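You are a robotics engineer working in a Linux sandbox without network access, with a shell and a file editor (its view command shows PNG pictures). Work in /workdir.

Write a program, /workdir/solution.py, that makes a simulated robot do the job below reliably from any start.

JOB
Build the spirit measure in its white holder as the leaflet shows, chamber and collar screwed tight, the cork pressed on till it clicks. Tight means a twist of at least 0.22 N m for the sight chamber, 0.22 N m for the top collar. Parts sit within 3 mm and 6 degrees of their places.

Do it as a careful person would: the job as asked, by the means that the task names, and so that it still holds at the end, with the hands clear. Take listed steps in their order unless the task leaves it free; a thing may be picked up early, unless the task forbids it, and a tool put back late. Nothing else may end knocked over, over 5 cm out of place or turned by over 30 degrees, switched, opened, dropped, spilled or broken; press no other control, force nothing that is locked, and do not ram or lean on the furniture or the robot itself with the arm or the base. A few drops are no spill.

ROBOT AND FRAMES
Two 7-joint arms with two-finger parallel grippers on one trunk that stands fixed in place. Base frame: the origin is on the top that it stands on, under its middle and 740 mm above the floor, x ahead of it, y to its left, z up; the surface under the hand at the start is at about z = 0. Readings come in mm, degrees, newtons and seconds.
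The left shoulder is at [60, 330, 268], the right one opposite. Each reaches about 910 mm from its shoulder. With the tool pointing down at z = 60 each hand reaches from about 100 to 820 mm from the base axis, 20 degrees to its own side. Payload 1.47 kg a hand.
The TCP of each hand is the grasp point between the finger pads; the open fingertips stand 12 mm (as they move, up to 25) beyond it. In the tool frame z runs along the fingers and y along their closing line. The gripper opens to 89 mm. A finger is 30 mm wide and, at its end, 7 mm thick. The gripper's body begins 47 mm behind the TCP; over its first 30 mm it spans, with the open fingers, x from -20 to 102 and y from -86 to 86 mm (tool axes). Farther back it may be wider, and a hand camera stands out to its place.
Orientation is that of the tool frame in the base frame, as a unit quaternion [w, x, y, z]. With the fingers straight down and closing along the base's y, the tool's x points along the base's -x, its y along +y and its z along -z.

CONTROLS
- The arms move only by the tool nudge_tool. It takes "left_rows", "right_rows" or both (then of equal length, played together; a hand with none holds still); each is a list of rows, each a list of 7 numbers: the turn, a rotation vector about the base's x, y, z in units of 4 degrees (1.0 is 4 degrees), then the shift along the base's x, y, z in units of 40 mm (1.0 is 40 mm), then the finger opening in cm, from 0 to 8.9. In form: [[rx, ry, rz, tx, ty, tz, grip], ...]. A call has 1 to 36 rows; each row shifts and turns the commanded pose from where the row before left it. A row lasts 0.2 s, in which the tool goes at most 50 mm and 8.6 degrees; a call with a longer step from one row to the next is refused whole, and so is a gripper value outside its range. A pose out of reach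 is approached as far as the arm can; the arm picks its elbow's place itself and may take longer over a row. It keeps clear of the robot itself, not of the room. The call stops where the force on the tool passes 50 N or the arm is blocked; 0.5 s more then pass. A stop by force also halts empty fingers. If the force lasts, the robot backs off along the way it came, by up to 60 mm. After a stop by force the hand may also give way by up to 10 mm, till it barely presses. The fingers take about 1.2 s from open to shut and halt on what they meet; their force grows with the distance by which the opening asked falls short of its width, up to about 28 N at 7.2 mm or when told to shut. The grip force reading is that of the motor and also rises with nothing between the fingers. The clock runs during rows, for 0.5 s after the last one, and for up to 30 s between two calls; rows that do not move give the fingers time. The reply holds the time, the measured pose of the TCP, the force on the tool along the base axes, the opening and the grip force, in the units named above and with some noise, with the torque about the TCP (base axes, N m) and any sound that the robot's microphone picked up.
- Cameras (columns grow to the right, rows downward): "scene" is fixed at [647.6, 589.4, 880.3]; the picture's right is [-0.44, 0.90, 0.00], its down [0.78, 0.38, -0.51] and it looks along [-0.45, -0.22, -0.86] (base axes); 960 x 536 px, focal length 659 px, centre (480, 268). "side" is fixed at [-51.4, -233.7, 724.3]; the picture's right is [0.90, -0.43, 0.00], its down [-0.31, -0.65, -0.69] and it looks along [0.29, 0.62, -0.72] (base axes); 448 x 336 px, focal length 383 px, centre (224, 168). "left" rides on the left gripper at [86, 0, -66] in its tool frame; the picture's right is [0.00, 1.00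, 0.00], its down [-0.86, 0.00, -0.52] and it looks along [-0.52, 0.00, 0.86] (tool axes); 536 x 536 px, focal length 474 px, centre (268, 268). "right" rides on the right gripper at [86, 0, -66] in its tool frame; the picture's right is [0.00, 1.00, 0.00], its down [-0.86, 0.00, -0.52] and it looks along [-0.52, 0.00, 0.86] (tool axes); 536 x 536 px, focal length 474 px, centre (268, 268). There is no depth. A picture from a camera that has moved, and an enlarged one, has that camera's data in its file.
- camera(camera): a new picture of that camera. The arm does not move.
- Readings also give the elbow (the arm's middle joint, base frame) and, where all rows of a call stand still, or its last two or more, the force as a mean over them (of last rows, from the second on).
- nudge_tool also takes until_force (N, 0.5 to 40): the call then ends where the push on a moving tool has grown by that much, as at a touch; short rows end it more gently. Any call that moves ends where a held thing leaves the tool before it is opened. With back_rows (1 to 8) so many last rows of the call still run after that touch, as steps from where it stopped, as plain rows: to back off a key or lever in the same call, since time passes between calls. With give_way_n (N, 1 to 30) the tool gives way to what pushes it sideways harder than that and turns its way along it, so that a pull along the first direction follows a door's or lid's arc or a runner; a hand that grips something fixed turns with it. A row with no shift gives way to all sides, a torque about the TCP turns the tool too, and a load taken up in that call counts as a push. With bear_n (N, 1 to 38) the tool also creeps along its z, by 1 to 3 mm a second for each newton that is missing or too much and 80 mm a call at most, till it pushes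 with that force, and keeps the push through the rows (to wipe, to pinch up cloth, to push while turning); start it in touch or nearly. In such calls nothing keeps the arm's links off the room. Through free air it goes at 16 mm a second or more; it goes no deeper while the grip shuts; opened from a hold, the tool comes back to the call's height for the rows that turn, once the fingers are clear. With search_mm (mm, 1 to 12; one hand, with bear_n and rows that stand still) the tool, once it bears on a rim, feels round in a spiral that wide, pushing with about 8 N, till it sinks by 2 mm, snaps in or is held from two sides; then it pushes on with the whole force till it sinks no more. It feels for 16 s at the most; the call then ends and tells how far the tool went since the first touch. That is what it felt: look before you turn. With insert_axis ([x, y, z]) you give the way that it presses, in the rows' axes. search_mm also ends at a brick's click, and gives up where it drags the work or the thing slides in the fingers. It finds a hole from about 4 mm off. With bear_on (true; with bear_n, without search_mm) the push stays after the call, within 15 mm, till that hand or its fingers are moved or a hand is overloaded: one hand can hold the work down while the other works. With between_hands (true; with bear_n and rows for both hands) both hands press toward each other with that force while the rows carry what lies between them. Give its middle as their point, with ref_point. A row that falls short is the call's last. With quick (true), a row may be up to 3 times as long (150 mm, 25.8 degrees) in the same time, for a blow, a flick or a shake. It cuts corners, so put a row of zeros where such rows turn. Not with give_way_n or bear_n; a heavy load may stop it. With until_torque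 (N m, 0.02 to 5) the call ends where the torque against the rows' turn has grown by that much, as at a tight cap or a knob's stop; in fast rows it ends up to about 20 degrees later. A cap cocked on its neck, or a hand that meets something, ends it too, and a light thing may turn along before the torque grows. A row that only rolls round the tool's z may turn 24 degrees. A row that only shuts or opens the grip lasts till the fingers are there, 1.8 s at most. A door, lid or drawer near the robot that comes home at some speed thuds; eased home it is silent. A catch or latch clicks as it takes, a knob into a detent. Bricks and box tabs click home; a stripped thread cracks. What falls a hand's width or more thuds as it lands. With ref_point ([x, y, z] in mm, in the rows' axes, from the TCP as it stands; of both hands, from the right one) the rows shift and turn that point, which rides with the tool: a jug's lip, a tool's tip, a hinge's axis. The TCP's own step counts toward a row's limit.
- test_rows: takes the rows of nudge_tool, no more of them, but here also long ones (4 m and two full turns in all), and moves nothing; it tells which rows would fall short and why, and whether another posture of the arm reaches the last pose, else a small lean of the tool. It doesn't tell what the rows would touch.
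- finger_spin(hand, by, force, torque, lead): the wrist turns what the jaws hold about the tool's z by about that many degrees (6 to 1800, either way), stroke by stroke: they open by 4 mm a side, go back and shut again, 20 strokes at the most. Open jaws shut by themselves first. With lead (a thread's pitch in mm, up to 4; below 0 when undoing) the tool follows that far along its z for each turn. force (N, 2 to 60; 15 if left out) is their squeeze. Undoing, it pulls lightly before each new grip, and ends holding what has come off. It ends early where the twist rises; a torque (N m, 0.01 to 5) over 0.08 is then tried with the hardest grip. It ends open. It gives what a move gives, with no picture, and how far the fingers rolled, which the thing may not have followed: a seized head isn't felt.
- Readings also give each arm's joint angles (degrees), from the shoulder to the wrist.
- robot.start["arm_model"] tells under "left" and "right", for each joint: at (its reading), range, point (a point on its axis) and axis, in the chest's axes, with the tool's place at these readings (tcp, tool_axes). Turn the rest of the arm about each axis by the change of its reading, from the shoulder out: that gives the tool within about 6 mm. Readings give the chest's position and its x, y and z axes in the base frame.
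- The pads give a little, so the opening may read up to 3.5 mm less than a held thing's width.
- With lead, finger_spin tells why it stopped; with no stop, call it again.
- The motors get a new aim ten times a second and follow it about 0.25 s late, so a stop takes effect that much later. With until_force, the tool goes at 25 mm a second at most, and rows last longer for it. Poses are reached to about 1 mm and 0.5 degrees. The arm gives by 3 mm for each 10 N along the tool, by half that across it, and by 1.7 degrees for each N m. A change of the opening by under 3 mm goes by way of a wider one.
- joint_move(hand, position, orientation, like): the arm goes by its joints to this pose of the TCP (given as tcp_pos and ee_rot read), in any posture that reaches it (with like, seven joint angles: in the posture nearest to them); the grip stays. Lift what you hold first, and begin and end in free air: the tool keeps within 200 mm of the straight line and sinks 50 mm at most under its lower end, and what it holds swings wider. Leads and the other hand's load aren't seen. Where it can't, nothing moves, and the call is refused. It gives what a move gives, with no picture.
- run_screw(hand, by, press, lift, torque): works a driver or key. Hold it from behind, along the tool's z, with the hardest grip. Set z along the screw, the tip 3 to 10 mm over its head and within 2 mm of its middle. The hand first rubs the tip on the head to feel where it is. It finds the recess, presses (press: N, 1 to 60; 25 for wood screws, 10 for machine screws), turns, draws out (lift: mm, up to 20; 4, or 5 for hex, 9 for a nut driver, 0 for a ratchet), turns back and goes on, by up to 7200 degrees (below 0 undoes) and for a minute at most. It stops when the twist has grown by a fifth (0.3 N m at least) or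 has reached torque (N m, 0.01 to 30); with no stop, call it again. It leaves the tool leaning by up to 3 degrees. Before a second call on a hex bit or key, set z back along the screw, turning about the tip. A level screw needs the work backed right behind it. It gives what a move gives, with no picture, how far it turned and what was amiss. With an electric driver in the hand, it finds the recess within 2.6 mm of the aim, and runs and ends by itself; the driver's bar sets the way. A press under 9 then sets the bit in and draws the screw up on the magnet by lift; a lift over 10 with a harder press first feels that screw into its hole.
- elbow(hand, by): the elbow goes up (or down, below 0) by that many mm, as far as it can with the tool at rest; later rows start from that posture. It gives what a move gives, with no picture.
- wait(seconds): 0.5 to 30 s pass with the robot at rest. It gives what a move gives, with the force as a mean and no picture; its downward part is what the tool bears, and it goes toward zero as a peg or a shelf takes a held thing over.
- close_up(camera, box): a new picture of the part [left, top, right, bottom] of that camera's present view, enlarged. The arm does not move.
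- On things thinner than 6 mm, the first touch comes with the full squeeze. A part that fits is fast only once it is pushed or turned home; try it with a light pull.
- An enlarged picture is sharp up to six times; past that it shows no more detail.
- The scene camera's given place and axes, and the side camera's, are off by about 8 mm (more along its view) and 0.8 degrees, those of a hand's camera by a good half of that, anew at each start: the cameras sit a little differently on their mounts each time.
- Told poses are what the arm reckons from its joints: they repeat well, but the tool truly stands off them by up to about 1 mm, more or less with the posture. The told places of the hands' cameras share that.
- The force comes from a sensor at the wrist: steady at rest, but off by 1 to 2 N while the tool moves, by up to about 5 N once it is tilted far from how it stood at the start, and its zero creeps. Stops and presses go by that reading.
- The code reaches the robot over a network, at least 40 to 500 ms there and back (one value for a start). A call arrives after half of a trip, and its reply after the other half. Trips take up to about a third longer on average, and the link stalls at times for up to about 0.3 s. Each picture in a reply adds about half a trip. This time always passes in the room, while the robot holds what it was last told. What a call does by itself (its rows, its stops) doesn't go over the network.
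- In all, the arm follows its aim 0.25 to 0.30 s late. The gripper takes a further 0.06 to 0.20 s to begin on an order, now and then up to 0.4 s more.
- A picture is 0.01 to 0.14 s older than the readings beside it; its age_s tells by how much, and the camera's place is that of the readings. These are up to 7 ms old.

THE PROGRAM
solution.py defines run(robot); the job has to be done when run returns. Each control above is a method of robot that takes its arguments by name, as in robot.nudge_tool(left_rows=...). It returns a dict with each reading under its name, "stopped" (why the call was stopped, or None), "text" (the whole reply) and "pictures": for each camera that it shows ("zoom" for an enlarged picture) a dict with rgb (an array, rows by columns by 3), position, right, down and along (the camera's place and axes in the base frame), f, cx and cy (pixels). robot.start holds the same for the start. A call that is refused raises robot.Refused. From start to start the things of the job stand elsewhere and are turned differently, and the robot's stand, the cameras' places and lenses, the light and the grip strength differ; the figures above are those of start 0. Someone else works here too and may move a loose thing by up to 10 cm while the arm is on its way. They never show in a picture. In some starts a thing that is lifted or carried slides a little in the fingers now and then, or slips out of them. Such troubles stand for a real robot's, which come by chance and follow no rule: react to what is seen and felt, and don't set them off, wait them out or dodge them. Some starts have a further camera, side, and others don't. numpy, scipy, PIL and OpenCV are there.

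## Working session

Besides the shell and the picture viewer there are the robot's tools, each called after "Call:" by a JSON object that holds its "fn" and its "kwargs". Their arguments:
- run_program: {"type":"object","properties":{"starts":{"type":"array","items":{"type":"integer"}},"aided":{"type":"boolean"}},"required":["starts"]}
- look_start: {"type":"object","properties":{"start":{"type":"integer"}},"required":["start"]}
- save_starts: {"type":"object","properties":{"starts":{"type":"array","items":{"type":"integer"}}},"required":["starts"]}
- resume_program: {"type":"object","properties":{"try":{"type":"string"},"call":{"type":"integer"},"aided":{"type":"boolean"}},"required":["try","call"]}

Start 0 reads:
t: 0.0
left_tcp_pos: [68.4, 730.4, 314.8]
left_ee_rot: [0.0, 0.001, 1.0, 0.0]
left_contact_force: [0.0, 0.0, 0.0]
left_ft_torque: [0.0, 0.0, 0.0]
left_finger_gap: 88.8
left_gripper_force: 0.0
left_joint angles: [-86.7, -15.3, -1.8, 118.5, -0.5, 76.8, 91.6]
left_elbow: [57.1, 303.0, 564.0]
right_tcp_pos: [389.4, 44.7, 318.3]
right_ee_rot: [0.0, 0.001, 1.0, 0.0]
right_contact_force: [0.0, 0.0, 0.0]
right_ft_torque: [0.0, 0.0, 0.0]
right_finger_gap: 88.8
right_gripper_force: 0.0
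right_joint angles: [44.4, 3.8, 4.5, 97.6, -0.3, 78.5, -131.0]
right_elbow: [107.8, -277.0, 557.0]
chest position: [0.1, -0.2, 268.0]
chest axes: [[1.0, 0.0, 0.0], [0.0, 1.0, 0.0], [0.0, 0.0, 1.0]]
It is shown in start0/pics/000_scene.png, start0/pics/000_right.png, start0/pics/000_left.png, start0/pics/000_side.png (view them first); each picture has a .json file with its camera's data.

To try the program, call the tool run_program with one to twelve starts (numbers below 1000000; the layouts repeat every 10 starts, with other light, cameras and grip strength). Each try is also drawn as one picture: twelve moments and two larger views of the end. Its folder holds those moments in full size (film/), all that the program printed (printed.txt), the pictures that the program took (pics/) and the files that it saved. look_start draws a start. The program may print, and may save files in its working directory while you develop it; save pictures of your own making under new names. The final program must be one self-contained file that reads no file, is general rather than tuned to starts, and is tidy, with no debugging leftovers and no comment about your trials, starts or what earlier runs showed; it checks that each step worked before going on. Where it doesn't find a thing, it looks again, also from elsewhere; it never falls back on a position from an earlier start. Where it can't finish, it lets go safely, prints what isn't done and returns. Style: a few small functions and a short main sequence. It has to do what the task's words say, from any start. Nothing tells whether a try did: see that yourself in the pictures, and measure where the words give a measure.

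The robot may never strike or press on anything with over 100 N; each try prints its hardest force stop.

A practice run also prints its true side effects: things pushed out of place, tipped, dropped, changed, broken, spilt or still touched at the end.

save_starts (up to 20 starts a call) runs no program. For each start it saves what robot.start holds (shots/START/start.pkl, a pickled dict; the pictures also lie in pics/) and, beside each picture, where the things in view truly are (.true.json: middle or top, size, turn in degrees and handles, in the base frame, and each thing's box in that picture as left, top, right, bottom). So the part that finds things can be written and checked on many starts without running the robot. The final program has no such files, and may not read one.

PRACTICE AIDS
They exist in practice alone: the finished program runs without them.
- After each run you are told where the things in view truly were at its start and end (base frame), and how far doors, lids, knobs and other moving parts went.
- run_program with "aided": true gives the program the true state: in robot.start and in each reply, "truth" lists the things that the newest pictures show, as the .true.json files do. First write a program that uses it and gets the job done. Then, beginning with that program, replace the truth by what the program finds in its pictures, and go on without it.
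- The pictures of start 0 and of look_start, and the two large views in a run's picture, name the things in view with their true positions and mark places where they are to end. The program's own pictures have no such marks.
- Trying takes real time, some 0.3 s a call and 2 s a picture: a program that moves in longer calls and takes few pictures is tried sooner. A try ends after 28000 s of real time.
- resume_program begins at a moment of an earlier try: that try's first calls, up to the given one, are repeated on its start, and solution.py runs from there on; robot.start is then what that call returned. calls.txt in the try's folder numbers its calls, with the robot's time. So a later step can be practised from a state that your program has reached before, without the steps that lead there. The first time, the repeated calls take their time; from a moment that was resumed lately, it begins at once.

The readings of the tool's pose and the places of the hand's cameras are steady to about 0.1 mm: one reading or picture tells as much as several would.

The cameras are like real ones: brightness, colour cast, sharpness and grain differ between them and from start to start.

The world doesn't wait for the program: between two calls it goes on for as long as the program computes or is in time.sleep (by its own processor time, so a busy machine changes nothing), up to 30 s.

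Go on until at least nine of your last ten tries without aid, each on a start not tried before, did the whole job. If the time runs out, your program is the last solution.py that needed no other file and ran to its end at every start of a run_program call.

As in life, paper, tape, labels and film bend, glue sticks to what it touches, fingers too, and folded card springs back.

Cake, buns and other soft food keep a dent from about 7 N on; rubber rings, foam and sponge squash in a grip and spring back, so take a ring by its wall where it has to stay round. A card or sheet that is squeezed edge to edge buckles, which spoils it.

```bash
cd /workdir; ls -laR . | head -50; cat start0/pics/*.json; nproc; python3 -V
```

```text
.:
total 16
drwxr-xr-x  4 agent agent 4096 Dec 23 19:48 .
drwxr-xr-x 22 root  root  4096 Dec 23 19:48 ..
drwxr-xr-x  2 agent agent 4096 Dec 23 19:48 pics
drwxr-xr-x  3 agent agent 4096 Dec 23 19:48 start0

./pics:
total 8
drwxr-xr-x 2 agent agent 4096 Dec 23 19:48 .
drwxr-xr-x 4 agent agent 4096 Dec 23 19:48 ..

./start0:
total 12
drwxr-xr-x 3 agent agent 4096 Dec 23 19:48 .
drwxr-xr-x 4 agent agent 4096 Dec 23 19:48 ..
drwxr-xr-x 2 agent agent 4096 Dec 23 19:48 pics

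./start0/pics:
total 1740
drwxr-xr-x 2 agent agent   4096 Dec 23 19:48 .
drwxr-xr-x 3 agent agent   4096 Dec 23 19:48 ..
-rw-r--r-- 1 agent agent    193 Jan  1  1970 000_left.json
-rw-r--r-- 1 agent agent 352483 Jan  1  1970 000_left.png
-rw-r--r-- 1 agent agent    191 Jan  1  1970 000_right.json
-rw-r--r-- 1 agent agent 385335 Jan  1  1970 000_right.png
-rw-r--r-- 1 agent agent    194 Jan  1  1970 000_scene.json
-rw-r--r-- 1 agent agent 745964 Jan  1  1970 000_scene.png
-rw-r--r-- 1 agent agent    195 Jan  1  1970 000_side.json
-rw-r--r-- 1 agent agent 260791 Jan  1  1970 000_side.png
{"position": [-18.7, 730.3, 380.5], "right": [0.0012, 1.0, 0.0004], "down": [0.8568, -0.0012, 0.5157], "along": [0.5157, -0.0003, -0.8568], "f": 473.9, "cx": 268.0, "cy": 268.0, "age_s": 0.039}{"position": [303.8, 45.4, 385.2], "right": [0.0012, 1.0, 0.0015], "down": [0.8562, -0.0018, 0.5166], "along": [0.5166, 0.0007, -0.8562], "f": 473.9, "cx": 268.0, "cy": 268.0, "age_s": 0.038}{"position": [647.6, 589.4, 880.3], "right": [-0.4379, 0.899, 0.0], "down": [0.7758, 0.3778, -0.5054], "along": [-0.4543, -0.2213, -0.8629], "f": 659.3, "cx": 480.0, "cy": 268.0, "age_s": 0.095}{"position": [-51.4, -233.7, 724.3], "right": [0.9044, -0.4267, 0.0], "down": [-0.3084, -0.6537, -0.6911], "along": [0.2949, 0.625, -0.7228], "f": 383.0, "cx": 224.0, "cy": 168.0, "age_s": 0.084}2
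Python 3.13.15
```

View /workdir/start0/pics/000_scene.png

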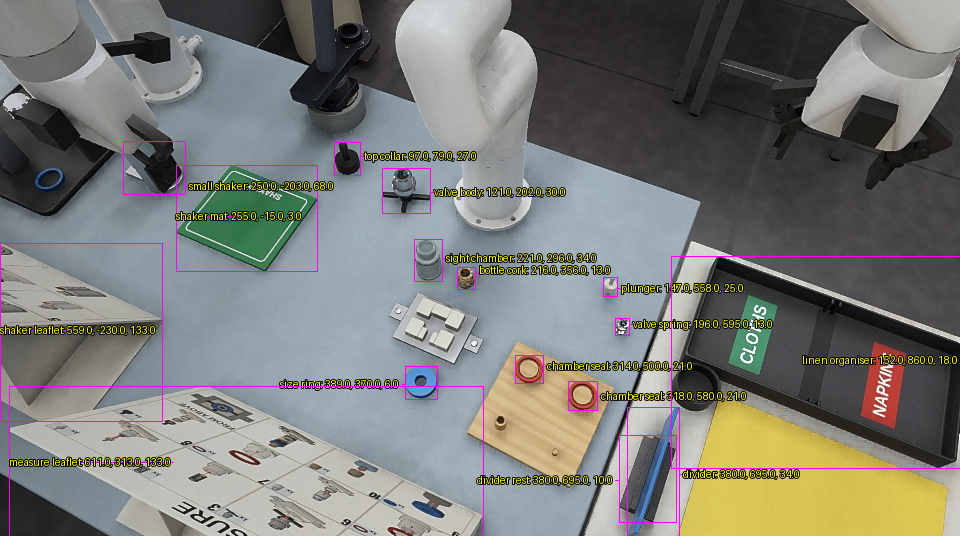

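View /workdir/start0/pics/000_right.png

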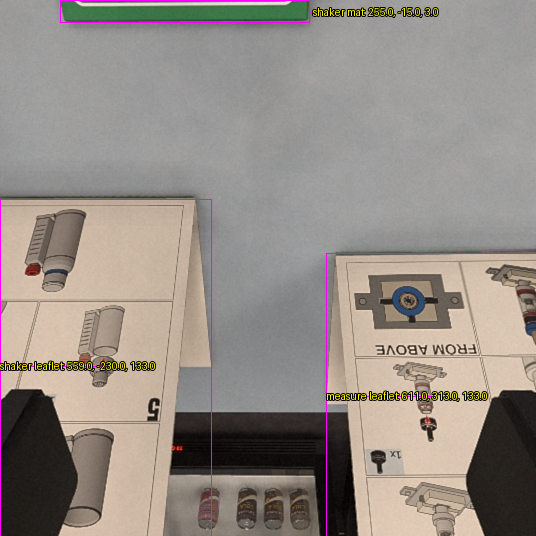

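View /workdir/start0/pics/000_left.png

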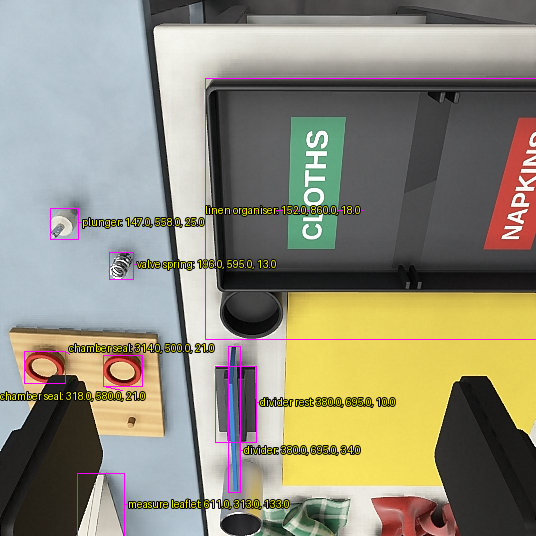

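View /workdir/start0/pics/000_side.png

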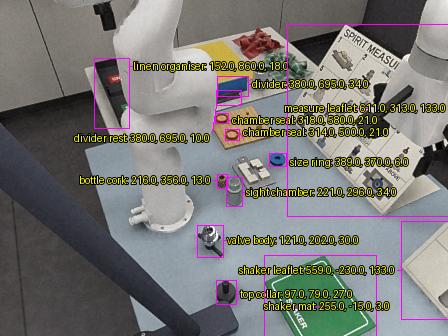

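Call:
{"fn": "save_starts", "kwargs": {"starts": [0,1,2,3,4,5,6,7,8,9,10,11,12,13,14,15,16,17,18,19]}}

```text
shots/0: start.pkl, pics/000_scene.true.json, pics/000_right.true.json, pics/000_left.true.json, pics/000_side.true.json
shots/1: start.pkl, pics/000_scene.true.json, pics/000_right.true.json, pics/000_left.true.json, pics/000_side.true.json
shots/2: start.pkl, pics/000_scene.true.json, pics/000_right.true.json, pics/000_left.true.json, pics/000_side.true.json
shots/3: start.pkl, pics/000_scene.true.json, pics/000_right.true.json, pics/000_left.true.json, pics/000_side.true.json
shots/4: start.pkl, pics/000_scene.true.json, pics/000_right.true.json, pics/000_left.true.json, pics/000_side.true.json
shots/5: start.pkl, pics/000_scene.true.json, pics/000_right.true.json, pics/000_left.true.json, pics/000_side.true.json
shots/6: start.pkl, pics/000_scene.true.json, pics/000_right.true.json, pics/000_left.true.json, pics/000_side.true.json
shots/7: start.pkl, pics/000_scene.true.json, pics/000_right.true.json, pics/000_left.true.json, pics/000_side.true.json
shots/8: start.pkl, pics/000_scene.true.json, pics/000_right.true.json, pics/000_left.true.json, pics/000_side.true.json
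shots/9: start.pkl, pics/000_scene.true.json, pics/000_right.true.json, pics/000_left.true.json, pics/000_side.true.json
shots/10: start.pkl, pics/000_scene.true.json, pics/000_right.true.json, pics/000_left.true.json, pics/000_side.true.json
shots/11: start.pkl, pics/000_scene.true.json, pics/000_right.true.json, pics/000_left.true.json, pics/000_side.true.json
shots/12: start.pkl, pics/000_scene.true.json, pics/000_right.true.json, pics/000_left.true.json, pics/000_side.true.json
shots/13: start.pkl, pics/000_scene.true.json, pics/000_right.true.json, pics/000_left.true.json, pics/000_side.true.json
shots/14: start.pkl, pics/000_scene.true.json, pics/000_right.true.json, pics/000_left.true.json, pics/000_side.true.json
shots/15: start.pkl, pics/000_scene.true.json, pics/000_right.true.json, pics/000_left.true.json, pics/000_side.true.json
shots/16: start.pkl, pics/000_scene.true.json, pics/000_right.true.json, pics/000_left.true.json, pics/000_side.true.json
shots/17: start.pkl, pics/000_scene.true.json, pics/000_right.true.json, pics/000_left.true.json, pics/000_side.true.json
shots/18: start.pkl, pics/000_scene.true.json, pics/000_right.true.json, pics/000_left.true.json, pics/000_side.true.json
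shots/19: start.pkl, pics/000_scene.true.json, pics/000_right.true.json, pics/000_left.true.json, pics/000_side.true.json
```

```bash
cd /workdir; ls shots/0 shots/0/pics; cat shots/0/pics/000_scene.true.json; echo; python3 -c "
import pickle
d=pickle.load(open('shots/0/start.pkl','rb'))
for k,v in d.items():
    if k=='pictures':
        for c,p in v.items(): print(c,{a:(b.shape if a=='rgb' else b) for a,b in p.items()})
    else: print(k,':',v)
"
```

```text
shots/0:
pics
start.pkl

shots/0/pics:
000_left.json
000_left.png
000_left.true.json
000_right.json
000_right.png
000_right.true.json
000_scene.json
000_scene.png
000_scene.true.json
000_side.json
000_side.png
000_side.true.json
{"time_s": 0.0, "things": [{"name": "valve body", "centre": [121.0, 202.0, 30.0], "size": [78.0, 51.0, 60.0], "yaw": -70.0, "tilt": 0, "foot_top_z": [0.0, 60.0], "box": [382, 168, 430, 213]}, {"name": "valve spring", "centre": [196.0, 595.0, 13.0], "size": [16.0, 15.0, 26.0], "yaw": -118.0, "tilt": 0, "foot_top_z": [0.0, 26.0], "box": [615, 318, 629, 335]}, {"name": "plunger", "centre": [147.0, 558.0, 25.0], "size": [18.0, 18.0, 50.0], "yaw": 119.0, "tilt": 0, "foot_top_z": [0.0, 50.0], "box": [603, 277, 617, 296]}, {"name": "chamber seal", "centre": [318.0, 580.0, 21.0], "size": [39.0, 39.0, 6.0], "yaw": -3.0, "tilt": 0, "foot_top_z": [18.0, 24.0], "box": [568, 381, 597, 410]}, {"name": "chamber seal", "centre": [314.0, 500.0, 21.0], "size": [39.0, 39.0, 6.0], "yaw": -3.0, "tilt": 0, "foot_top_z": [18.0, 24.0], "box": [515, 355, 543, 383]}, {"name": "size ring", "centre": [389.0, 370.0, 6.0], "size": [44.0, 44.0, 11.0], "yaw": -146.0, "tilt": 0, "foot_top_z": [0.0, 11.0], "box": [405, 366, 437, 399]}, {"name": "sight chamber", "centre": [221.0, 296.0, 34.0], "size": [38.0, 38.0, 68.0], "yaw":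 -58.0, "tilt": 0, "foot_top_z": [0.0, 68.0], "box": [414, 239, 442, 281]}, {"name": "top collar", "centre": [97.0, 79.0, 27.0], "size": [40.0, 40.0, 54.0], "yaw": 56.0, "tilt": 0, "foot_top_z": [0.0, 54.0], "box": [334, 142, 360, 175]}, {"name": "bottle cork", "centre": [216.0, 356.0, 13.0], "size": [26.0, 26.0, 26.0], "yaw": -73.0, "tilt": 0, "foot_top_z": [0.0, 26.0], "box": [457, 267, 475, 289]}, {"name": "linen organiser", "centre": [152.0, 860.0, 18.0], "size": [235.0, 350.0, 35.0], "yaw": -180.0, "tilt": 0, "foot_top_z": [0.0, 35.0], "box": [671, 256, 960, 468]}, {"name": "shaker mat", "centre": [255.0, -15.0, 3.0], "size": [170.0, 150.0, 6.0], "yaw": -90.0, "tilt": 0, "foot_top_z": [0.0, 6.0], "box": [176, 165, 317, 271]}, {"name": "small shaker", "centre": [250.0, -203.0, 68.0], "size": [96.0, 61.0, 135.0], "yaw": -90.0, "tilt": 0, "foot_top_z": [0.0, 135.0], "box": [123, 141, 185, 194]}, {"name": "shaker leaflet", "centre": [559.0, -230.0, 133.0], "size": [420.0, 193.0, 265.0], "yaw": -90.0, "tilt": 0, "foot_top_z": [0.0, 265.0], "box": [0, 243, 162, 421]}, {"name": "measure leaflet", "centre": [611.0, 313.0, 133.0], "size": [420.0, 193.0, 265.0], "yaw": -89.0, "tilt": 0, "foot_top_z": [0.0, 265.0], "box": [9, 386, 483, 536]}, {"name": "divider", "centre": [380.0, 695.0, 34.0], "size": [165.0, 5.0, 55.0], "yaw": 180.0, "tilt": 0, "foot_top_z": [6.0, 61.0], "box": [627, 407, 679, 536]}, {"name": "divider rest", "centre": [380.0, 695.0, 10.0], "size": [100.0, 44.0, 20.0], "yaw": 180.0, "tilt": 0, "foot_top_z": [0.0, 20.0], "box": [619, 435, 676, 522]}]}
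stopped : None
text : t: 0.0
left_tcp_pos: [68.4, 730.4, 314.8]
left_ee_rot: [0.0, 0.001, 1.0, 0.0]
left_contact_force: [0.0, 0.0, 0.0]
left_ft_torque: [0.0, 0.0, 0.0]
left_finger_gap: 88.8
left_gripper_force: 0.0
left_joint angles: [-86.7, -15.3, -1.8, 118.5, -0.5, 76.8, 91.6]
left_elbow: [57.1, 303.0, 564.0]
right_tcp_pos: [389.4, 44.7, 318.3]
right_ee_rot: [0.0, 0.001, 1.0, 0.0]
right_contact_force: [0.0, 0.0, 0.0]
right_ft_torque: [0.0, 0.0, 0.0]
right_finger_gap: 88.8
right_gripper_force: 0.0
right_joint angles: [44.4, 3.8, 4.5, 97.6, -0.3, 78.5, -131.0]
right_elbow: [107.8, -277.0, 557.0]
chest position: [0.1, -0.2, 268.0]
chest axes: [[1.0, 0.0, 0.0], [0.0, 1.0, 0.0], [0.0, 0.0, 1.0]]
t : 0.0
left_tcp_pos : [68.4, 730.4, 314.8]
left_ee_rot : [0.0, 0.001, 1.0, 0.0]
left_contact_force : [0.0, 0.0, 0.0]
left_ft_torque : [0.0, 0.0, 0.0]
left_finger_gap : 88.8
left_gripper_force : 0.0
left_joint angles : [-86.7, -15.3, -1.8, 118.5, -0.5, 76.8, 91.6]
left_elbow : [57.1, 303.0, 564.0]
right_tcp_pos : [389.4, 44.7, 318.3]
right_ee_rot : [0.0, 0.001, 1.0, 0.0]
right_contact_force : [0.0, 0.0, 0.0]
right_ft_torque : [0.0, 0.0, 0.0]
right_finger_gap : 88.8
right_gripper_force : 0.0
right_joint angles : [44.4, 3.8, 4.5, 97.6, -0.3, 78.5, -131.0]
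right_elbow : [107.8, -277.0, 557.0]
chest position : [0.1, -0.2, 268.0]
chest axes : [[1.0, 0.0, 0.0], [0.0, 1.0, 0.0], [0.0, 0.0, 1.0]]
scene {'position': array([647.6, 589.4, 880.3]), 'right': array([-0.4379,  0.899 ,  0.    ]), 'down': array([ 0.7758,  0.3778, -0.5054]), 'along': array([-0.4543, -0.2213, -0.8629]), 'f': 659.3, 'cx': 480.0, 'cy': 268.0, 'age_s': 0.095, 'rgb': (536, 960, 3)}
right {'position': array([303.8,  45.4, 385.2]), 'right': array([0.0012, 1.    , 0.0015]), 'down': array([ 0.8562, -0.0018,  0.5166]), 'along': array([ 5.166e-01,  7.000e-04, -8.562e-01]), 'f': 473.9, 'cx': 268.0, 'cy': 268.0, 'age_s': 0.038, 'rgb': (536, 536, 3)}
left {'position': array([-18.7, 730.3, 380.5]), 'right': array([1.2e-03, 1.0e+00, 4.0e-04]), 'down': array([ 0.8568, -0.0012,  0.5157]), 'along': array([ 5.157e-01, -3.000e-04, -8.568e-01]), 'f': 473.9, 'cx': 268.0, 'cy': 268.0, 'age_s': 0.039, 'rgb': (536, 536, 3)}
side {'position': array([ -51.4, -233.7,  724.3]), 'right': array([ 0.9044, -0.4267,  0.    ]), 'down': array([-0.3084, -0.6537, -0.6911]), 'along': array([ 0.2949,  0.625 , -0.7228]), 'f': 383.0, 'cx': 224.0, 'cy': 168.0, 'age_s': 0.084, 'rgb': (336, 448, 3)}
arm_model : {'left': {'at': [-86.68, -15.3, -1.84, 118.51, -0.52, 76.82, 91.62], 'range': [[-175.0, 175.0], [-116.0, 118.0], [-175.0, 175.0], [-3.0, 181.0], [-175.0, 175.0], [-95.0, 178.0], [-175.0, 175.0]], 'point': [[60.0, 330.0, 0.0], [60.0, 330.0, 0.0], [55.5, 252.8, 282.7], [56.8, 303.4, 296.5], [66.3, 654.5, 293.6], [66.3, 654.5, 293.6], [68.5, 730.4, 196.6]], 'axis': [[0.0, 0.0, -1.0], [-0.9983, 0.0579, 0.0], [0.0153, 0.2634, -0.9646], [-0.9996, 0.0271, -0.0085], [-0.0283, -0.9731, 0.2287], [-0.9996, 0.0291, 0.0004], [0.0004, 0.0007, 1.0]], 'slides': [False, False, False, False, False, False, False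], 'tcp': [68.4, 730.3, 46.8], 'tool_axes': [[-1.0, 0.0009, 0.0004], [0.0009, 1.0, -0.0007], [-0.0004, -0.0007, -1.0]]}, 'right': {'at': [44.38, 3.8, 4.47, 97.63, -0.3, 78.53, -131.04], 'range': [[-175.0, 175.0], [-116.0, 118.0], [-175.0, 175.0], [-3.0, 181.0], [-175.0, 175.0], [-95.0, 178.0], [-175.0, 175.0]], 'point': [[60.0, -330.0, 0.0], [60.0, -330.0, 0.0], [73.9, -316.4, 292.4], [108.3, -277.0, 288.9], [339.4, -12.7, 297.1], [339.4, -12.7, 297.1], [389.4, 44.6, 200.2]], 'axis': [[0.0, 0.0, 1.0], [-0.6994, 0.7147, 0.0], [0.0473, 0.0463, 0.9978], [-0.7528, 0.6582, 0.0052], [0.6444, 0.7386, -0.1979], [-0.7535, 0.6574, 0.0001], [0.0006, 0.0008, -1.0]], 'slides': [False, False, False, False, False, False, False], 'tcp': [389.5, 44.7, 50.4], 'tool_axes': [[-1.0, 0.0011, -0.0006], [0.0011, 1.0, 0.0008], [0.0006, 0.0008, -1.0]]}}
```

```bash
cd /workdir; python3 -c "
import json,pickle,glob
import numpy as np
from PIL import Image
for s in range(20):
    d=pickle.load(open(f'shots/{s}/start.pkl','rb'))
    th={}
    for f in glob.glob(f'shots/{s}/pics/*.true.json'):
        for t in json.load(open(f))['things']:
            th[(t['name'],tuple(t['centre']))]=t
    print('START',s,list(d['pictures']), 'L',d['left_tcp_pos'],d['left_ee_rot'],'R',d['right_tcp_pos'],d['right_ee_rot'])
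    print('   scene',d['pictures']['scene']['position'],d['pictures']['scene']['along'],d['pictures']['scene']['f'], d['pictures']['left']['f'], d['arm_model']['left']['point'][0], d['chest position'])
    if s<10:
      for k in sorted(th): print('    ',k,th[k]['size'],th[k]['yaw'])
ims=[np.array(Image.open(f'shots/{s}/pics/000_scene.png').convert('RGB')) for s in range(10)]
for i in range(3):
    sub=ims[i*4:i*4+4]
    while len(sub)<4: sub.append(np.zeros_like(ims[0]))
    Image.fromarray(np.vstack([np.hstack(sub[:2]),np.hstack(sub[2:])])).save(f'/tmp/m{i}.png')
"
```

```text
START 0 ['scene', 'right', 'left', 'side'] L [68.4, 730.4, 314.8] [0.0, 0.001, 1.0, 0.0] R [389.4, 44.7, 318.3] [0.0, 0.001, 1.0, 0.0]
   scene [647.6 589.4 880.3] [-0.4543 -0.2213 -0.8629] 659.3 473.9 [60.0, 330.0, 0.0] [0.1, -0.2, 268.0]
     ('bottle cork', (216.0, 356.0, 13.0)) [26.0, 26.0, 26.0] -73.0
     ('chamber seal', (314.0, 500.0, 21.0)) [39.0, 39.0, 6.0] -3.0
     ('chamber seal', (318.0, 580.0, 21.0)) [39.0, 39.0, 6.0] -3.0
     ('divider', (380.0, 695.0, 34.0)) [165.0, 5.0, 55.0] 180.0
     ('divider rest', (380.0, 695.0, 10.0)) [100.0, 44.0, 20.0] 180.0
     ('linen organiser', (152.0, 860.0, 18.0)) [235.0, 350.0, 35.0] -180.0
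     ('measure leaflet', (611.0, 313.0, 133.0)) [420.0, 193.0, 265.0] -89.0
     ('plunger', (147.0, 558.0, 25.0)) [18.0, 18.0, 50.0] 119.0
     ('shaker leaflet', (559.0, -230.0, 133.0)) [420.0, 193.0, 265.0] -90.0
     ('shaker mat', (255.0, -15.0, 3.0)) [170.0, 150.0, 6.0] -90.0
     ('sight chamber', (221.0, 296.0, 34.0)) [38.0, 38.0, 68.0] -58.0
     ('size ring', (389.0, 370.0, 6.0)) [44.0, 44.0, 11.0] -146.0
     ('small shaker', (250.0, -203.0, 68.0)) [96.0, 61.0, 135.0] -90.0
     ('top collar', (97.0, 79.0, 27.0)) [40.0, 40.0, 54.0] 56.0
     ('valve body', (121.0, 202.0, 30.0)) [78.0, 51.0, 60.0] -70.0
     ('valve spring', (196.0, 595.0, 13.0)) [16.0, 15.0, 26.0] -118.0
START 1 ['scene', 'right', 'left', 'side'] L [67.6, 730.3, 265.8] [0.0, 0.0, 1.0, 0.0] R [455.0, 81.9, 247.5] [-0.001, 0.0, 1.0, -0.001]
   scene [  88.  1160.9  649. ] [ 0.058  -0.803  -0.5932] 735.3 473.9 [60.0, 330.0, 0.0] [-0.0, 0.1, 268.0]
     ('bottle cork', (336.0, 214.0, 13.0)) [26.0, 26.0, 26.0] -36.0
     ('chamber seal', (214.0, 597.0, 21.0)) [39.0, 39.0, 6.0] 0.0
     ('chamber seal', (214.0, 677.0, 21.0)) [39.0, 39.0, 6.0] 0.0
     ('divider', (380.0, 795.0, 34.0)) [165.0, 5.0, 55.0] 180.0
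     ('drying board', (254.0, 637.0, 16.0)) [150.0, 150.0, 32.0] -90.0
     ('linen organiser', (152.0, 960.0, 18.0)) [235.0, 350.0, 35.0] -180.0
     ('measure leaflet', (522.0, 441.0, 133.0)) [420.0, 193.0, 265.0] -94.0
     ('plunger', (362.0, 548.0, 25.0)) [18.0, 18.0, 50.0] 141.0
     ('shaker leaflet', (559.0, -130.0, 133.0)) [420.0, 193.0, 265.0] -90.0
     ('shaker mat', (255.0, 85.0, 3.0)) [170.0, 150.0, 6.0] -90.0
     ('sight chamber', (308.0, 305.0, 34.0)) [38.0, 38.0, 68.0] -45.0
     ('size ring', (192.0, 466.0, 6.0)) [44.0, 44.0, 11.0] 9.0
     ('small shaker', (250.0, -103.0, 68.0)) [96.0, 61.0, 135.0] -90.0
     ('top collar', (228.0, 280.0, 27.0)) [40.0, 40.0, 54.0] 27.0
     ('valve body', (99.0, 578.0, 30.0)) [78.0, 51.0, 60.0] -36.0
     ('valve spring', (357.0, 609.0, 13.0)) [16.0, 15.0, 26.0] -84.0
START 2 ['scene', 'right', 'left', 'side'] L [68.0, 730.8, 342.9] [-0.001, 0.0, 1.0, 0.0] R [462.0, 24.0, 260.3] [0.0, 0.0, 1.0, 0.0]
   scene [714.3 638.  855.8] [-0.5104 -0.2767 -0.8142] 722.5 473.9 [60.0, 330.0, 0.0] [0.1, 0.0, 268.1]
     ('bottle cork', (232.0, 257.0, 13.0)) [26.0, 26.0, 26.0] -166.0
     ('chamber seal', (234.0, 552.0, 21.0)) [39.0, 39.0, 6.0] -1.0
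     ('chamber seal', (235.0, 632.0, 21.0)) [39.0, 39.0, 6.0] -1.0
     ('drying board', (274.0, 591.0, 16.0)) [150.0, 150.0, 32.0] -91.0
     ('linen organiser', (152.0, 910.0, 18.0)) [235.0, 350.0, 35.0] -180.0
     ('measure leaflet', (572.0, 340.0, 133.0)) [420.0, 193.0, 265.0] -87.0
     ('neck seal', (335.0, -302.0, 9.0)) [44.0, 44.0, 8.0] 0.0
     ('plunger', (209.0, 464.0, 25.0)) [18.0, 18.0, 50.0] 100.0
     ('shaker leaflet', (559.0, -180.0, 133.0)) [420.0, 193.0, 265.0] -90.0
     ('shaker mat', (255.0, 35.0, 3.0)) [170.0, 150.0, 6.0] -90.0
     ('sight chamber', (395.0, 173.0, 34.0)) [38.0, 38.0, 68.0] 94.0
     ('size ring', (151.0, 455.0, 6.0)) [44.0, 44.0, 11.0] 135.0
     ('small shaker', (250.0, -153.0, 68.0)) [96.0, 61.0, 135.0] -90.0
     ('top collar', (252.0, 317.0, 27.0)) [40.0, 40.0, 54.0] 144.0
     ('valve body', (369.0, 421.0, 30.0)) [78.0, 51.0, 60.0] 53.0
     ('valve spring', (417.0, 565.0, 13.0)) [16.0, 15.0, 26.0] 12.0
START 3 ['scene', 'right', 'left', 'side'] L [363.5, 502.9, 322.8] [0.0, 0.001, 1.0, 0.0] R [495.5, 7.8, 300.8] [0.001, -0.001, 1.0, 0.001]
   scene [-173.6 -480.9 1027.8] [ 0.3485  0.5966 -0.7229] 736.3 473.9 [60.0, 330.0, 0.0] [-0.1, -0.0, 267.9]
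     ('bottle cork', (223.0, 229.0, 13.0)) [26.0, 26.0, 26.0] -46.0
     ('chamber seal', (222.0, 433.0, 21.0)) [39.0, 39.0, 6.0] 1.0
     ('chamber seal', (224.0, 353.0, 21.0)) [39.0, 39.0, 6.0] 1.0
     ('divider', (380.0, 545.0, 34.0)) [165.0, 5.0, 55.0] 180.0
     ('divider rest', (380.0, 545.0, 10.0)) [100.0, 44.0, 20.0] 180.0
     ('drying board', (263.0, 393.0, 16.0)) [150.0, 150.0, 32.0] -89.0Traceback (most recent call last):
  File "<string>", line 14, in <module>
    for k in sorted(th): print('    ',k,th[k]['size'],th[k]['yaw'])
                                        ~~~~~^^^^^^^^
KeyError: 'size'
```

```bash
cd /workdir; python3 -c "
import json,pickle,glob
import numpy as np
from PIL import Image
skip=('divider','divider rest','linen organiser','shaker leaflet','shaker mat','small shaker')
for s in range(20):
    d=pickle.load(open(f'shots/{s}/start.pkl','rb'))
    th={}
    for f in glob.glob(f'shots/{s}/pics/*.true.json'):
        for t in json.load(open(f))['things']:
            th[(t['name'],tuple(t.get('centre',[0])))]=t
    print('START',s,list(d['pictures']), 'L',d['left_tcp_pos'],'R',d['right_tcp_pos'])
    print('   scene',d['pictures']['scene']['position'],d['pictures']['scene']['along'],d['pictures']['scene']['f'], d['pictures']['left']['f'], d['arm_model']['left']['point'][0], d['chest position'])
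    if 3<=s<12:
      for k in sorted(th):
        if k[0] in skip and k[0]!='shaker mat': continue
        print('    ',k,th[k].get('size'),th[k].get('yaw')) if 'size' in th[k] else print('    ',th[k])
ims=[np.array(Image.open(f'shots/{s}/pics/000_scene.png').convert('RGB')) for s in range(10)]
for i in range(3):
    sub=ims[i*4:i*4+4]
    while len(sub)<4: sub.append(np.zeros_like(ims[0]))
    Image.fromarray(np.vstack([np.hstack(sub[:2]),np.hstack(sub[2:])])).save(f'/tmp/m{i}.png')
"
```

```text
START 0 ['scene', 'right', 'left', 'side'] L [68.4, 730.4, 314.8] R [389.4, 44.7, 318.3]
   scene [647.6 589.4 880.3] [-0.4543 -0.2213 -0.8629] 659.3 473.9 [60.0, 330.0, 0.0] [0.1, -0.2, 268.0]
START 1 ['scene', 'right', 'left', 'side'] L [67.6, 730.3, 265.8] R [455.0, 81.9, 247.5]
   scene [  88.  1160.9  649. ] [ 0.058  -0.803  -0.5932] 735.3 473.9 [60.0, 330.0, 0.0] [-0.0, 0.1, 268.0]
START 2 ['scene', 'right', 'left', 'side'] L [68.0, 730.8, 342.9] R [462.0, 24.0, 260.3]
   scene [714.3 638.  855.8] [-0.5104 -0.2767 -0.8142] 722.5 473.9 [60.0, 330.0, 0.0] [0.1, 0.0, 268.1]
START 3 ['scene', 'right', 'left', 'side'] L [363.5, 502.9, 322.8] R [495.5, 7.8, 300.8]
   scene [-173.6 -480.9 1027.8] [ 0.3485  0.5966 -0.7229] 736.3 473.9 [60.0, 330.0, 0.0] [-0.1, -0.0, 267.9]
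     ('bottle cork', (223.0, 229.0, 13.0)) [26.0, 26.0, 26.0] -46.0
     ('chamber seal', (222.0, 433.0, 21.0)) [39.0, 39.0, 6.0] 1.0
     ('chamber seal', (224.0, 353.0, 21.0)) [39.0, 39.0, 6.0] 1.0
     ('drying board', (263.0, 393.0, 16.0)) [150.0, 150.0, 32.0] -89.0
     {'name': 'green polishing cloth', 'centre': [649.0, 617.0, 14.0], 'corners': [[714.0, 698.0, 2.0], [568.0, 692.0, 1.0], [579.0, 538.0, 1.0], [731.0, 545.0, 5.0]], 'top_z': 48.0, 'own_corners': [[731.0, 545.0, 5.0], [714.0, 698.0, 2.0], [568.0, 692.0, 1.0], [579.0, 538.0, 1.0]], 'lies_open': 0.37, 'box': [290, 313, 454, 441]}
     ('measure leaflet', (578.0, 154.0, 133.0)) [420.0, 193.0, 265.0] -96.0
     ('plunger', (366.0, 477.0, 25.0)) [18.0, 18.0, 50.0] 156.0
     ('shaker mat', (255.0, -165.0, 3.0)) [170.0, 150.0, 6.0] -90.0
     ('sight chamber', (176.0, -11.0, 34.0)) [38.0, 38.0, 68.0] -133.0
     ('size ring', (159.0, 109.0, 6.0)) [44.0, 44.0, 11.0] -174.0
     ('straw cup', (513.0, 550.0, 35.0)) [50.0, 50.0, 70.0] 0.0
     ('top collar', (37.0, 179.0, 27.0)) [40.0, 40.0, 54.0] -21.0
     ('valve body', (371.0, 240.0, 30.0)) [78.0, 51.0, 60.0] -103.0
     ('valve spring', (232.0, 281.0, 13.0)) [16.0, 15.0, 26.0] 61.0
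START 4 ['scene', 'right', 'left', 'side'] L [68.5, 730.8, 279.5] R [388.5, 53.2, 343.4]
   scene [  50.3 -216.7  795.1] [ 0.1636  0.6532 -0.7393] 691.1 473.9 [60.0, 330.0, 0.0] [0.1, 0.1, 267.8]
     ('bottle cork', (208.0, 301.0, 13.0)) [26.0, 26.0, 26.0] -6.0
     ('chamber seal', (306.0, 497.0, 21.0)) [39.0, 39.0, 6.0] 8.0
     ('chamber seal', (318.0, 418.0, 21.0)) [39.0, 39.0, 6.0] 8.0
     ('measure leaflet', (593.0, 321.0, 133.0)) [420.0, 193.0, 265.0] -91.0
     ('plunger', (364.0, 549.0, 25.0)) [18.0, 18.0, 50.0] -43.0
     ('shaker mat', (255.0, -65.0, 3.0)) [170.0, 150.0, 6.0] -90.0
     ('sight chamber', (368.0, 191.0, 34.0)) [38.0, 38.0, 68.0] 141.0
     ('size ring', (425.0, 280.0, 6.0)) [44.0, 44.0, 11.0] 66.0
     ('top collar', (249.0, 122.0, 27.0)) [40.0, 40.0, 54.0] 150.0
     ('valve body', (94.0, 223.0, 30.0)) [78.0, 51.0, 60.0] 82.0
     ('valve spring', (225.0, 561.0, 13.0)) [16.0, 15.0, 26.0] -162.0
START 5 ['scene', 'right', 'left', 'side'] L [68.6, 730.3, 289.2] R [461.4, 33.8, 268.4]
   scene [860.  259.1 788.2] [-0.708   0.1315 -0.6938] 736.3 473.9 [60.0, 330.0, 0.0] [-0.0, 0.1, 268.1]
     ('bottle cork', (344.0, 303.0, 13.0)) [26.0, 26.0, 26.0] -99.0
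     ('chamber seal', (182.0, 737.0, 21.0)) [39.0, 39.0, 6.0] 1.0
     ('chamber seal', (183.0, 658.0, 21.0)) [39.0, 39.0, 6.0] 1.0
     ('drying board', (222.0, 698.0, 16.0)) [150.0, 150.0, 32.0] -89.0
     ('grip block', (285.0, -230.0, 61.0)) [28.0, 40.0, 112.0] -90.0
     ('neck seal', (285.0, -152.0, 9.0)) [44.0, 44.0, 8.0] 0.0
     ('plunger', (356.0, 554.0, 25.0)) [18.0, 18.0, 50.0] -173.0
     ('shaker mat', (205.0, 185.0, 3.0)) [170.0, 150.0, 6.0] -90.0
     ('sight chamber', (341.0, 468.0, 34.0)) [38.0, 38.0, 68.0] -158.0
     ('size ring', (55.0, 780.0, 6.0)) [44.0, 44.0, 11.0] 16.0
     ('top collar', (17.0, 547.0, 27.0)) [40.0, 40.0, 54.0] -166.0
     ('valve body', (137.0, 519.0, 30.0)) [78.0, 51.0, 60.0] -98.0
     ('valve spring', (363.0, 798.0, 13.0)) [16.0, 15.0, 26.0] 42.0
START 6 ['scene', 'right', 'left', 'side'] L [68.5, 730.4, 329.3] R [389.8, 38.3, 276.5]
   scene [ 102.7 1042.7  699.9] [ 0.1282 -0.7417 -0.6583] 736.3 473.9 [60.0, 330.0, 0.0] [0.1, -0.1, 268.0]
     ('bottle cork', (352.0, 169.0, 13.0)) [26.0, 26.0, 26.0] -128.0
     ('chamber seal', (144.0, 579.0, 21.0)) [39.0, 39.0, 6.0] 24.0
     ('chamber seal', (176.0, 506.0, 21.0)) [39.0, 39.0, 6.0] 24.0
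     ('drying board', (197.0, 558.0, 16.0)) [150.0, 150.0, 32.0] -66.0
     ('neck seal', (335.0, -302.0, 9.0)) [44.0, 44.0, 8.0] 0.0
     ('plunger', (252.0, 406.0, 25.0)) [18.0, 18.0, 50.0] -168.0
     ('shaker mat', (255.0, 35.0, 3.0)) [170.0, 150.0, 6.0] -90.0
     ('sight chamber', (395.0, 276.0, 34.0)) [38.0, 38.0, 68.0] 160.0
     ('size ring', (176.0, 383.0, 6.0)) [44.0, 44.0, 11.0] 47.0
     ('top collar', (405.0, 395.0, 27.0)) [40.0, 40.0, 54.0] 37.0
     ('valve body', (247.0, 273.0, 30.0)) [78.0, 51.0, 60.0] -141.0
     ('valve spring', (328.0, 352.0, 19.0)) [16.0, 15.0, 26.0] -17.0
START 7 ['scene', 'right', 'left', 'side'] L [68.5, 730.2, 349.9] R [388.5, 48.3, 345.1]
   scene [-173.5 1340.5  839. ] [ 0.3219 -0.7566 -0.5692] 736.3 473.9 [60.0, 330.0, 0.0] [-0.1, 0.0, 268.0]
     ('bottle cork', (180.0, 213.0, 13.0)) [26.0, 26.0, 26.0] 12.0
     ('chamber seal', (251.0, 538.0, 21.0)) [39.0, 39.0, 6.0] -4.0
     ('chamber seal', (256.0, 618.0, 21.0)) [39.0, 39.0, 6.0] -4.0
     ('drying board', (293.0, 576.0, 16.0)) [150.0, 150.0, 32.0] -94.0
     ('plunger', (141.0, 580.0, 25.0)) [18.0, 18.0, 50.0] -48.0
     ('shaker mat', (255.0, 35.0, 3.0)) [170.0, 150.0, 6.0] -90.0
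     ('sight chamber', (430.0, 426.0, 34.0)) [38.0, 38.0, 68.0] -102.0
     ('size ring', (381.0, 249.0, 6.0)) [44.0, 44.0, 11.0] -134.0
     ('top collar', (415.0, 336.0, 27.0)) [40.0, 40.0, 54.0] 47.0
     ('valve body', (233.0, 292.0, 30.0)) [78.0, 51.0, 60.0] 52.0
     ('valve spring', (240.0, 416.0, 7.0)) [16.0, 15.0, 26.0] -90.0
START 8 ['scene', 'right', 'left', 'side'] L [68.5, 730.3, 324.5] R [462.6, 10.0, 338.0]
   scene [ 203.9 1159.2  661.6] [-0.0547 -0.7886 -0.6125] 736.3 473.9 [60.0, 330.0, 0.0] [-0.1, -0.0, 268.0]
     ('bottle cork', (395.0, 325.0, 13.0)) [26.0, 26.0, 26.0] -6.0
     ('chamber seal', (225.0, 653.0, 21.0)) [39.0, 39.0, 6.0] 8.0
     ('chamber seal', (236.0, 574.0, 21.0)) [39.0, 39.0, 6.0] 8.0
     ('drying board', (270.0, 619.0, 16.0)) [150.0, 150.0, 32.0] -82.0
     ('neck seal', (335.0, -252.0, 9.0)) [44.0, 44.0, 8.0] 0.0
     ('plunger', (141.0, 491.0, 25.0)) [18.0, 18.0, 50.0] -172.0
     ('shaker mat', (255.0, 85.0, 3.0)) [170.0, 150.0, 6.0] -90.0
     ('sight chamber', (248.0, 317.0, 34.0)) [38.0, 38.0, 68.0] -178.0
     ('size ring', (437.0, 436.0, 6.0)) [44.0, 44.0, 11.0] 60.0
     ('top collar', (181.0, 345.0, 27.0)) [40.0, 40.0, 54.0] 107.0
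     ('valve body', (115.0, 614.0, 30.0)) [78.0, 51.0, 60.0] 0.0
     ('valve spring', (96.0, 419.0, 13.0)) [16.0, 15.0, 26.0] 78.0
START 9 ['scene', 'right', 'left', 'side'] L [68.5, 730.5, 345.8] R [385.1, 69.3, 305.3]
   scene [ 93.5 882.8 854.7] [ 0.1359 -0.5924 -0.7941] 596.7 473.9 [60.0, 330.0, 0.0] [0.1, -0.1, 267.9]
     ('bottle cork', (428.0, 323.0, 13.0)) [26.0, 26.0, 26.0] 81.0
     ('chamber seal', (262.0, 585.0, 21.0)) [39.0, 39.0, 6.0] 13.0
     ('chamber seal', (281.0, 507.0, 21.0)) [39.0, 39.0, 6.0] 13.0
     ('measure leaflet', (589.0, 321.0, 133.0)) [420.0, 193.0, 265.0] -94.0
     ('plunger', (374.0, 675.0, 25.0)) [18.0, 18.0, 50.0] 167.0
     ('shaker mat', (255.0, 35.0, 3.0)) [170.0, 150.0, 6.0] -90.0
     ('sight chamber', (434.0, 415.0, 34.0)) [38.0, 38.0, 68.0] 73.0
     ('size ring', (322.0, 204.0, 6.0)) [44.0, 44.0, 11.0] 96.0
     ('top collar', (233.0, 225.0, 27.0)) [40.0, 40.0, 54.0] 135.0
     ('valve body', (158.0, 483.0, 30.0)) [78.0, 51.0, 60.0] 83.0
     ('valve spring', (340.0, 266.0, 13.0)) [16.0, 15.0, 26.0] -83.0
START 10 ['scene', 'right', 'left', 'side'] L [68.2, 730.7, 349.9] R [388.0, 51.3, 334.4]
   scene [ 914.1  267.9 1145.3] [-0.5625  0.0738 -0.8235] 736.3 473.9 [60.0, 330.0, 0.0] [-0.1, 0.2, 268.3]
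     ('bottle cork', (216.0, 356.0, 13.0)) [26.0, 26.0, 26.0] -73.0
     ('chamber seal', (314.0, 500.0, 21.0)) [39.0, 39.0, 6.0] -3.0
     ('chamber seal', (318.0, 580.0, 21.0)) [39.0, 39.0, 6.0] -3.0
     ('measure leaflet', (611.0, 313.0, 133.0)) [420.0, 193.0, 265.0] -89.0
     ('plunger', (147.0, 558.0, 25.0)) [18.0, 18.0, 50.0] 119.0
     ('shaker mat', (255.0, -15.0, 3.0)) [170.0, 150.0, 6.0] -90.0
     ('sight chamber', (221.0, 296.0, 34.0)) [38.0, 38.0, 68.0] -58.0
     ('size ring', (389.0, 370.0, 6.0)) [44.0, 44.0, 11.0] -146.0
     ('top collar', (97.0, 79.0, 27.0)) [40.0, 40.0, 54.0] 56.0
     ('valve body', (121.0, 202.0, 30.0)) [78.0, 51.0, 60.0] -70.0
     ('valve spring', (196.0, 595.0, 13.0)) [16.0, 15.0, 26.0] -118.0
START 11 ['scene', 'right', 'left', 'side'] L [68.1, 730.4, 350.5] R [462.7, 5.3, 345.3]
   scene [  -5.3 1143.1  694.6] [ 0.176  -0.8001 -0.5735] 630.8 473.9 [60.0, 330.0, 0.0] [0.1, -0.0, 267.9]
     ('bottle cork', (336.0, 214.0, 13.0)) [26.0, 26.0, 26.0] -36.0
     ('chamber seal', (214.0, 597.0, 21.0)) [39.0, 39.0, 6.0] 0.0
     ('chamber seal', (214.0, 677.0, 21.0)) [39.0, 39.0, 6.0] 0.0
     ('drying board', (254.0, 637.0, 16.0)) [150.0, 150.0, 32.0] -90.0
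     ('plunger', (362.0, 548.0, 25.0)) [18.0, 18.0, 50.0] 141.0
     ('shaker mat', (255.0, 85.0, 3.0)) [170.0, 150.0, 6.0] -90.0
     ('sight chamber', (308.0, 305.0, 34.0)) [38.0, 38.0, 68.0] -45.0
     ('size ring', (192.0, 466.0, 6.0)) [44.0, 44.0, 11.0] 9.0
     ('top collar', (228.0, 280.0, 27.0)) [40.0, 40.0, 54.0] 27.0
     ('valve body', (99.0, 578.0, 30.0)) [78.0, 51.0, 60.0] -36.0
     ('valve spring', (357.0, 609.0, 13.0)) [16.0, 15.0, 26.0] -84.0
START 12 ['scene', 'right', 'left', 'side'] L [68.0, 730.6, 350.2] R [385.8, 67.9, 308.6]
   scene [-327.1  855.5  628.6] [ 0.6837 -0.4964 -0.5349] 736.3 473.9 [60.0, 330.0, 0.0] [0.1, 0.1, 267.8]
START 13 ['scene', 'right', 'left', 'side'] L [381.2, 515.3, 292.6] R [455.8, 76.5, 281.2]
   scene [-191.6 -346.8  572.1] [ 0.5099  0.6827 -0.5234] 700.8 473.9 [60.0, 330.0, 0.0] [-0.0, -0.0, 268.0]
START 14 ['scene', 'right', 'left', 'side'] L [364.6, 527.3, 329.6] R [388.1, 53.3, 336.9]
   scene [  56.4 -182.5  833.7] [ 0.1554  0.6122 -0.7753] 688.3 473.9 [60.0, 330.0, 0.0] [0.0, 0.1, 267.9]
START 15 ['scene', 'right', 'left', 'side'] L [68.6, 730.6, 287.2] R [462.3, 12.8, 341.8]
   scene [-281.8 1461.9  811.6] [ 0.3773 -0.7638 -0.5237] 736.3 473.9 [60.0, 330.0, 0.0] [0.0, 0.1, 267.9]
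START 16 ['scene', 'right', 'left', 'side'] L [68.4, 730.5, 307.4] R [461.9, 28.3, 285.3]
   scene [856.6 571.6 752.1] [-0.6551 -0.2403 -0.7163] 694.7 473.9 [60.0, 330.0, 0.0] [-0.1, 0.0, 268.0]
START 17 ['scene', 'right', 'left', 'side'] L [68.7, 730.2, 350.9] R [462.3, 20.1, 287.9]
   scene [809.3 166.7 801.4] [-0.6523  0.1774 -0.7369] 600.2 473.9 [60.0, 330.0, 0.0] [-0.1, -0.0, 268.0]
START 18 ['scene', 'right', 'left', 'side'] L [68.5, 730.7, 349.8] R [454.9, 84.3, 247.4]
   scene [-326.3  907.5  681.7] [ 0.5786 -0.5506 -0.6017] 736.3 473.9 [60.0, 330.0, 0.0] [-0.1, 0.0, 268.1]
START 19 ['scene', 'right', 'left', 'side'] L [386.6, 489.5, 314.9] R [462.9, 11.5, 339.3]
   scene [-208.6  804.5  831.2] [ 0.5427 -0.3732 -0.7524] 736.3 473.9 [60.0, 330.0, 0.0] [-0.1, 0.0, 268.0]
```

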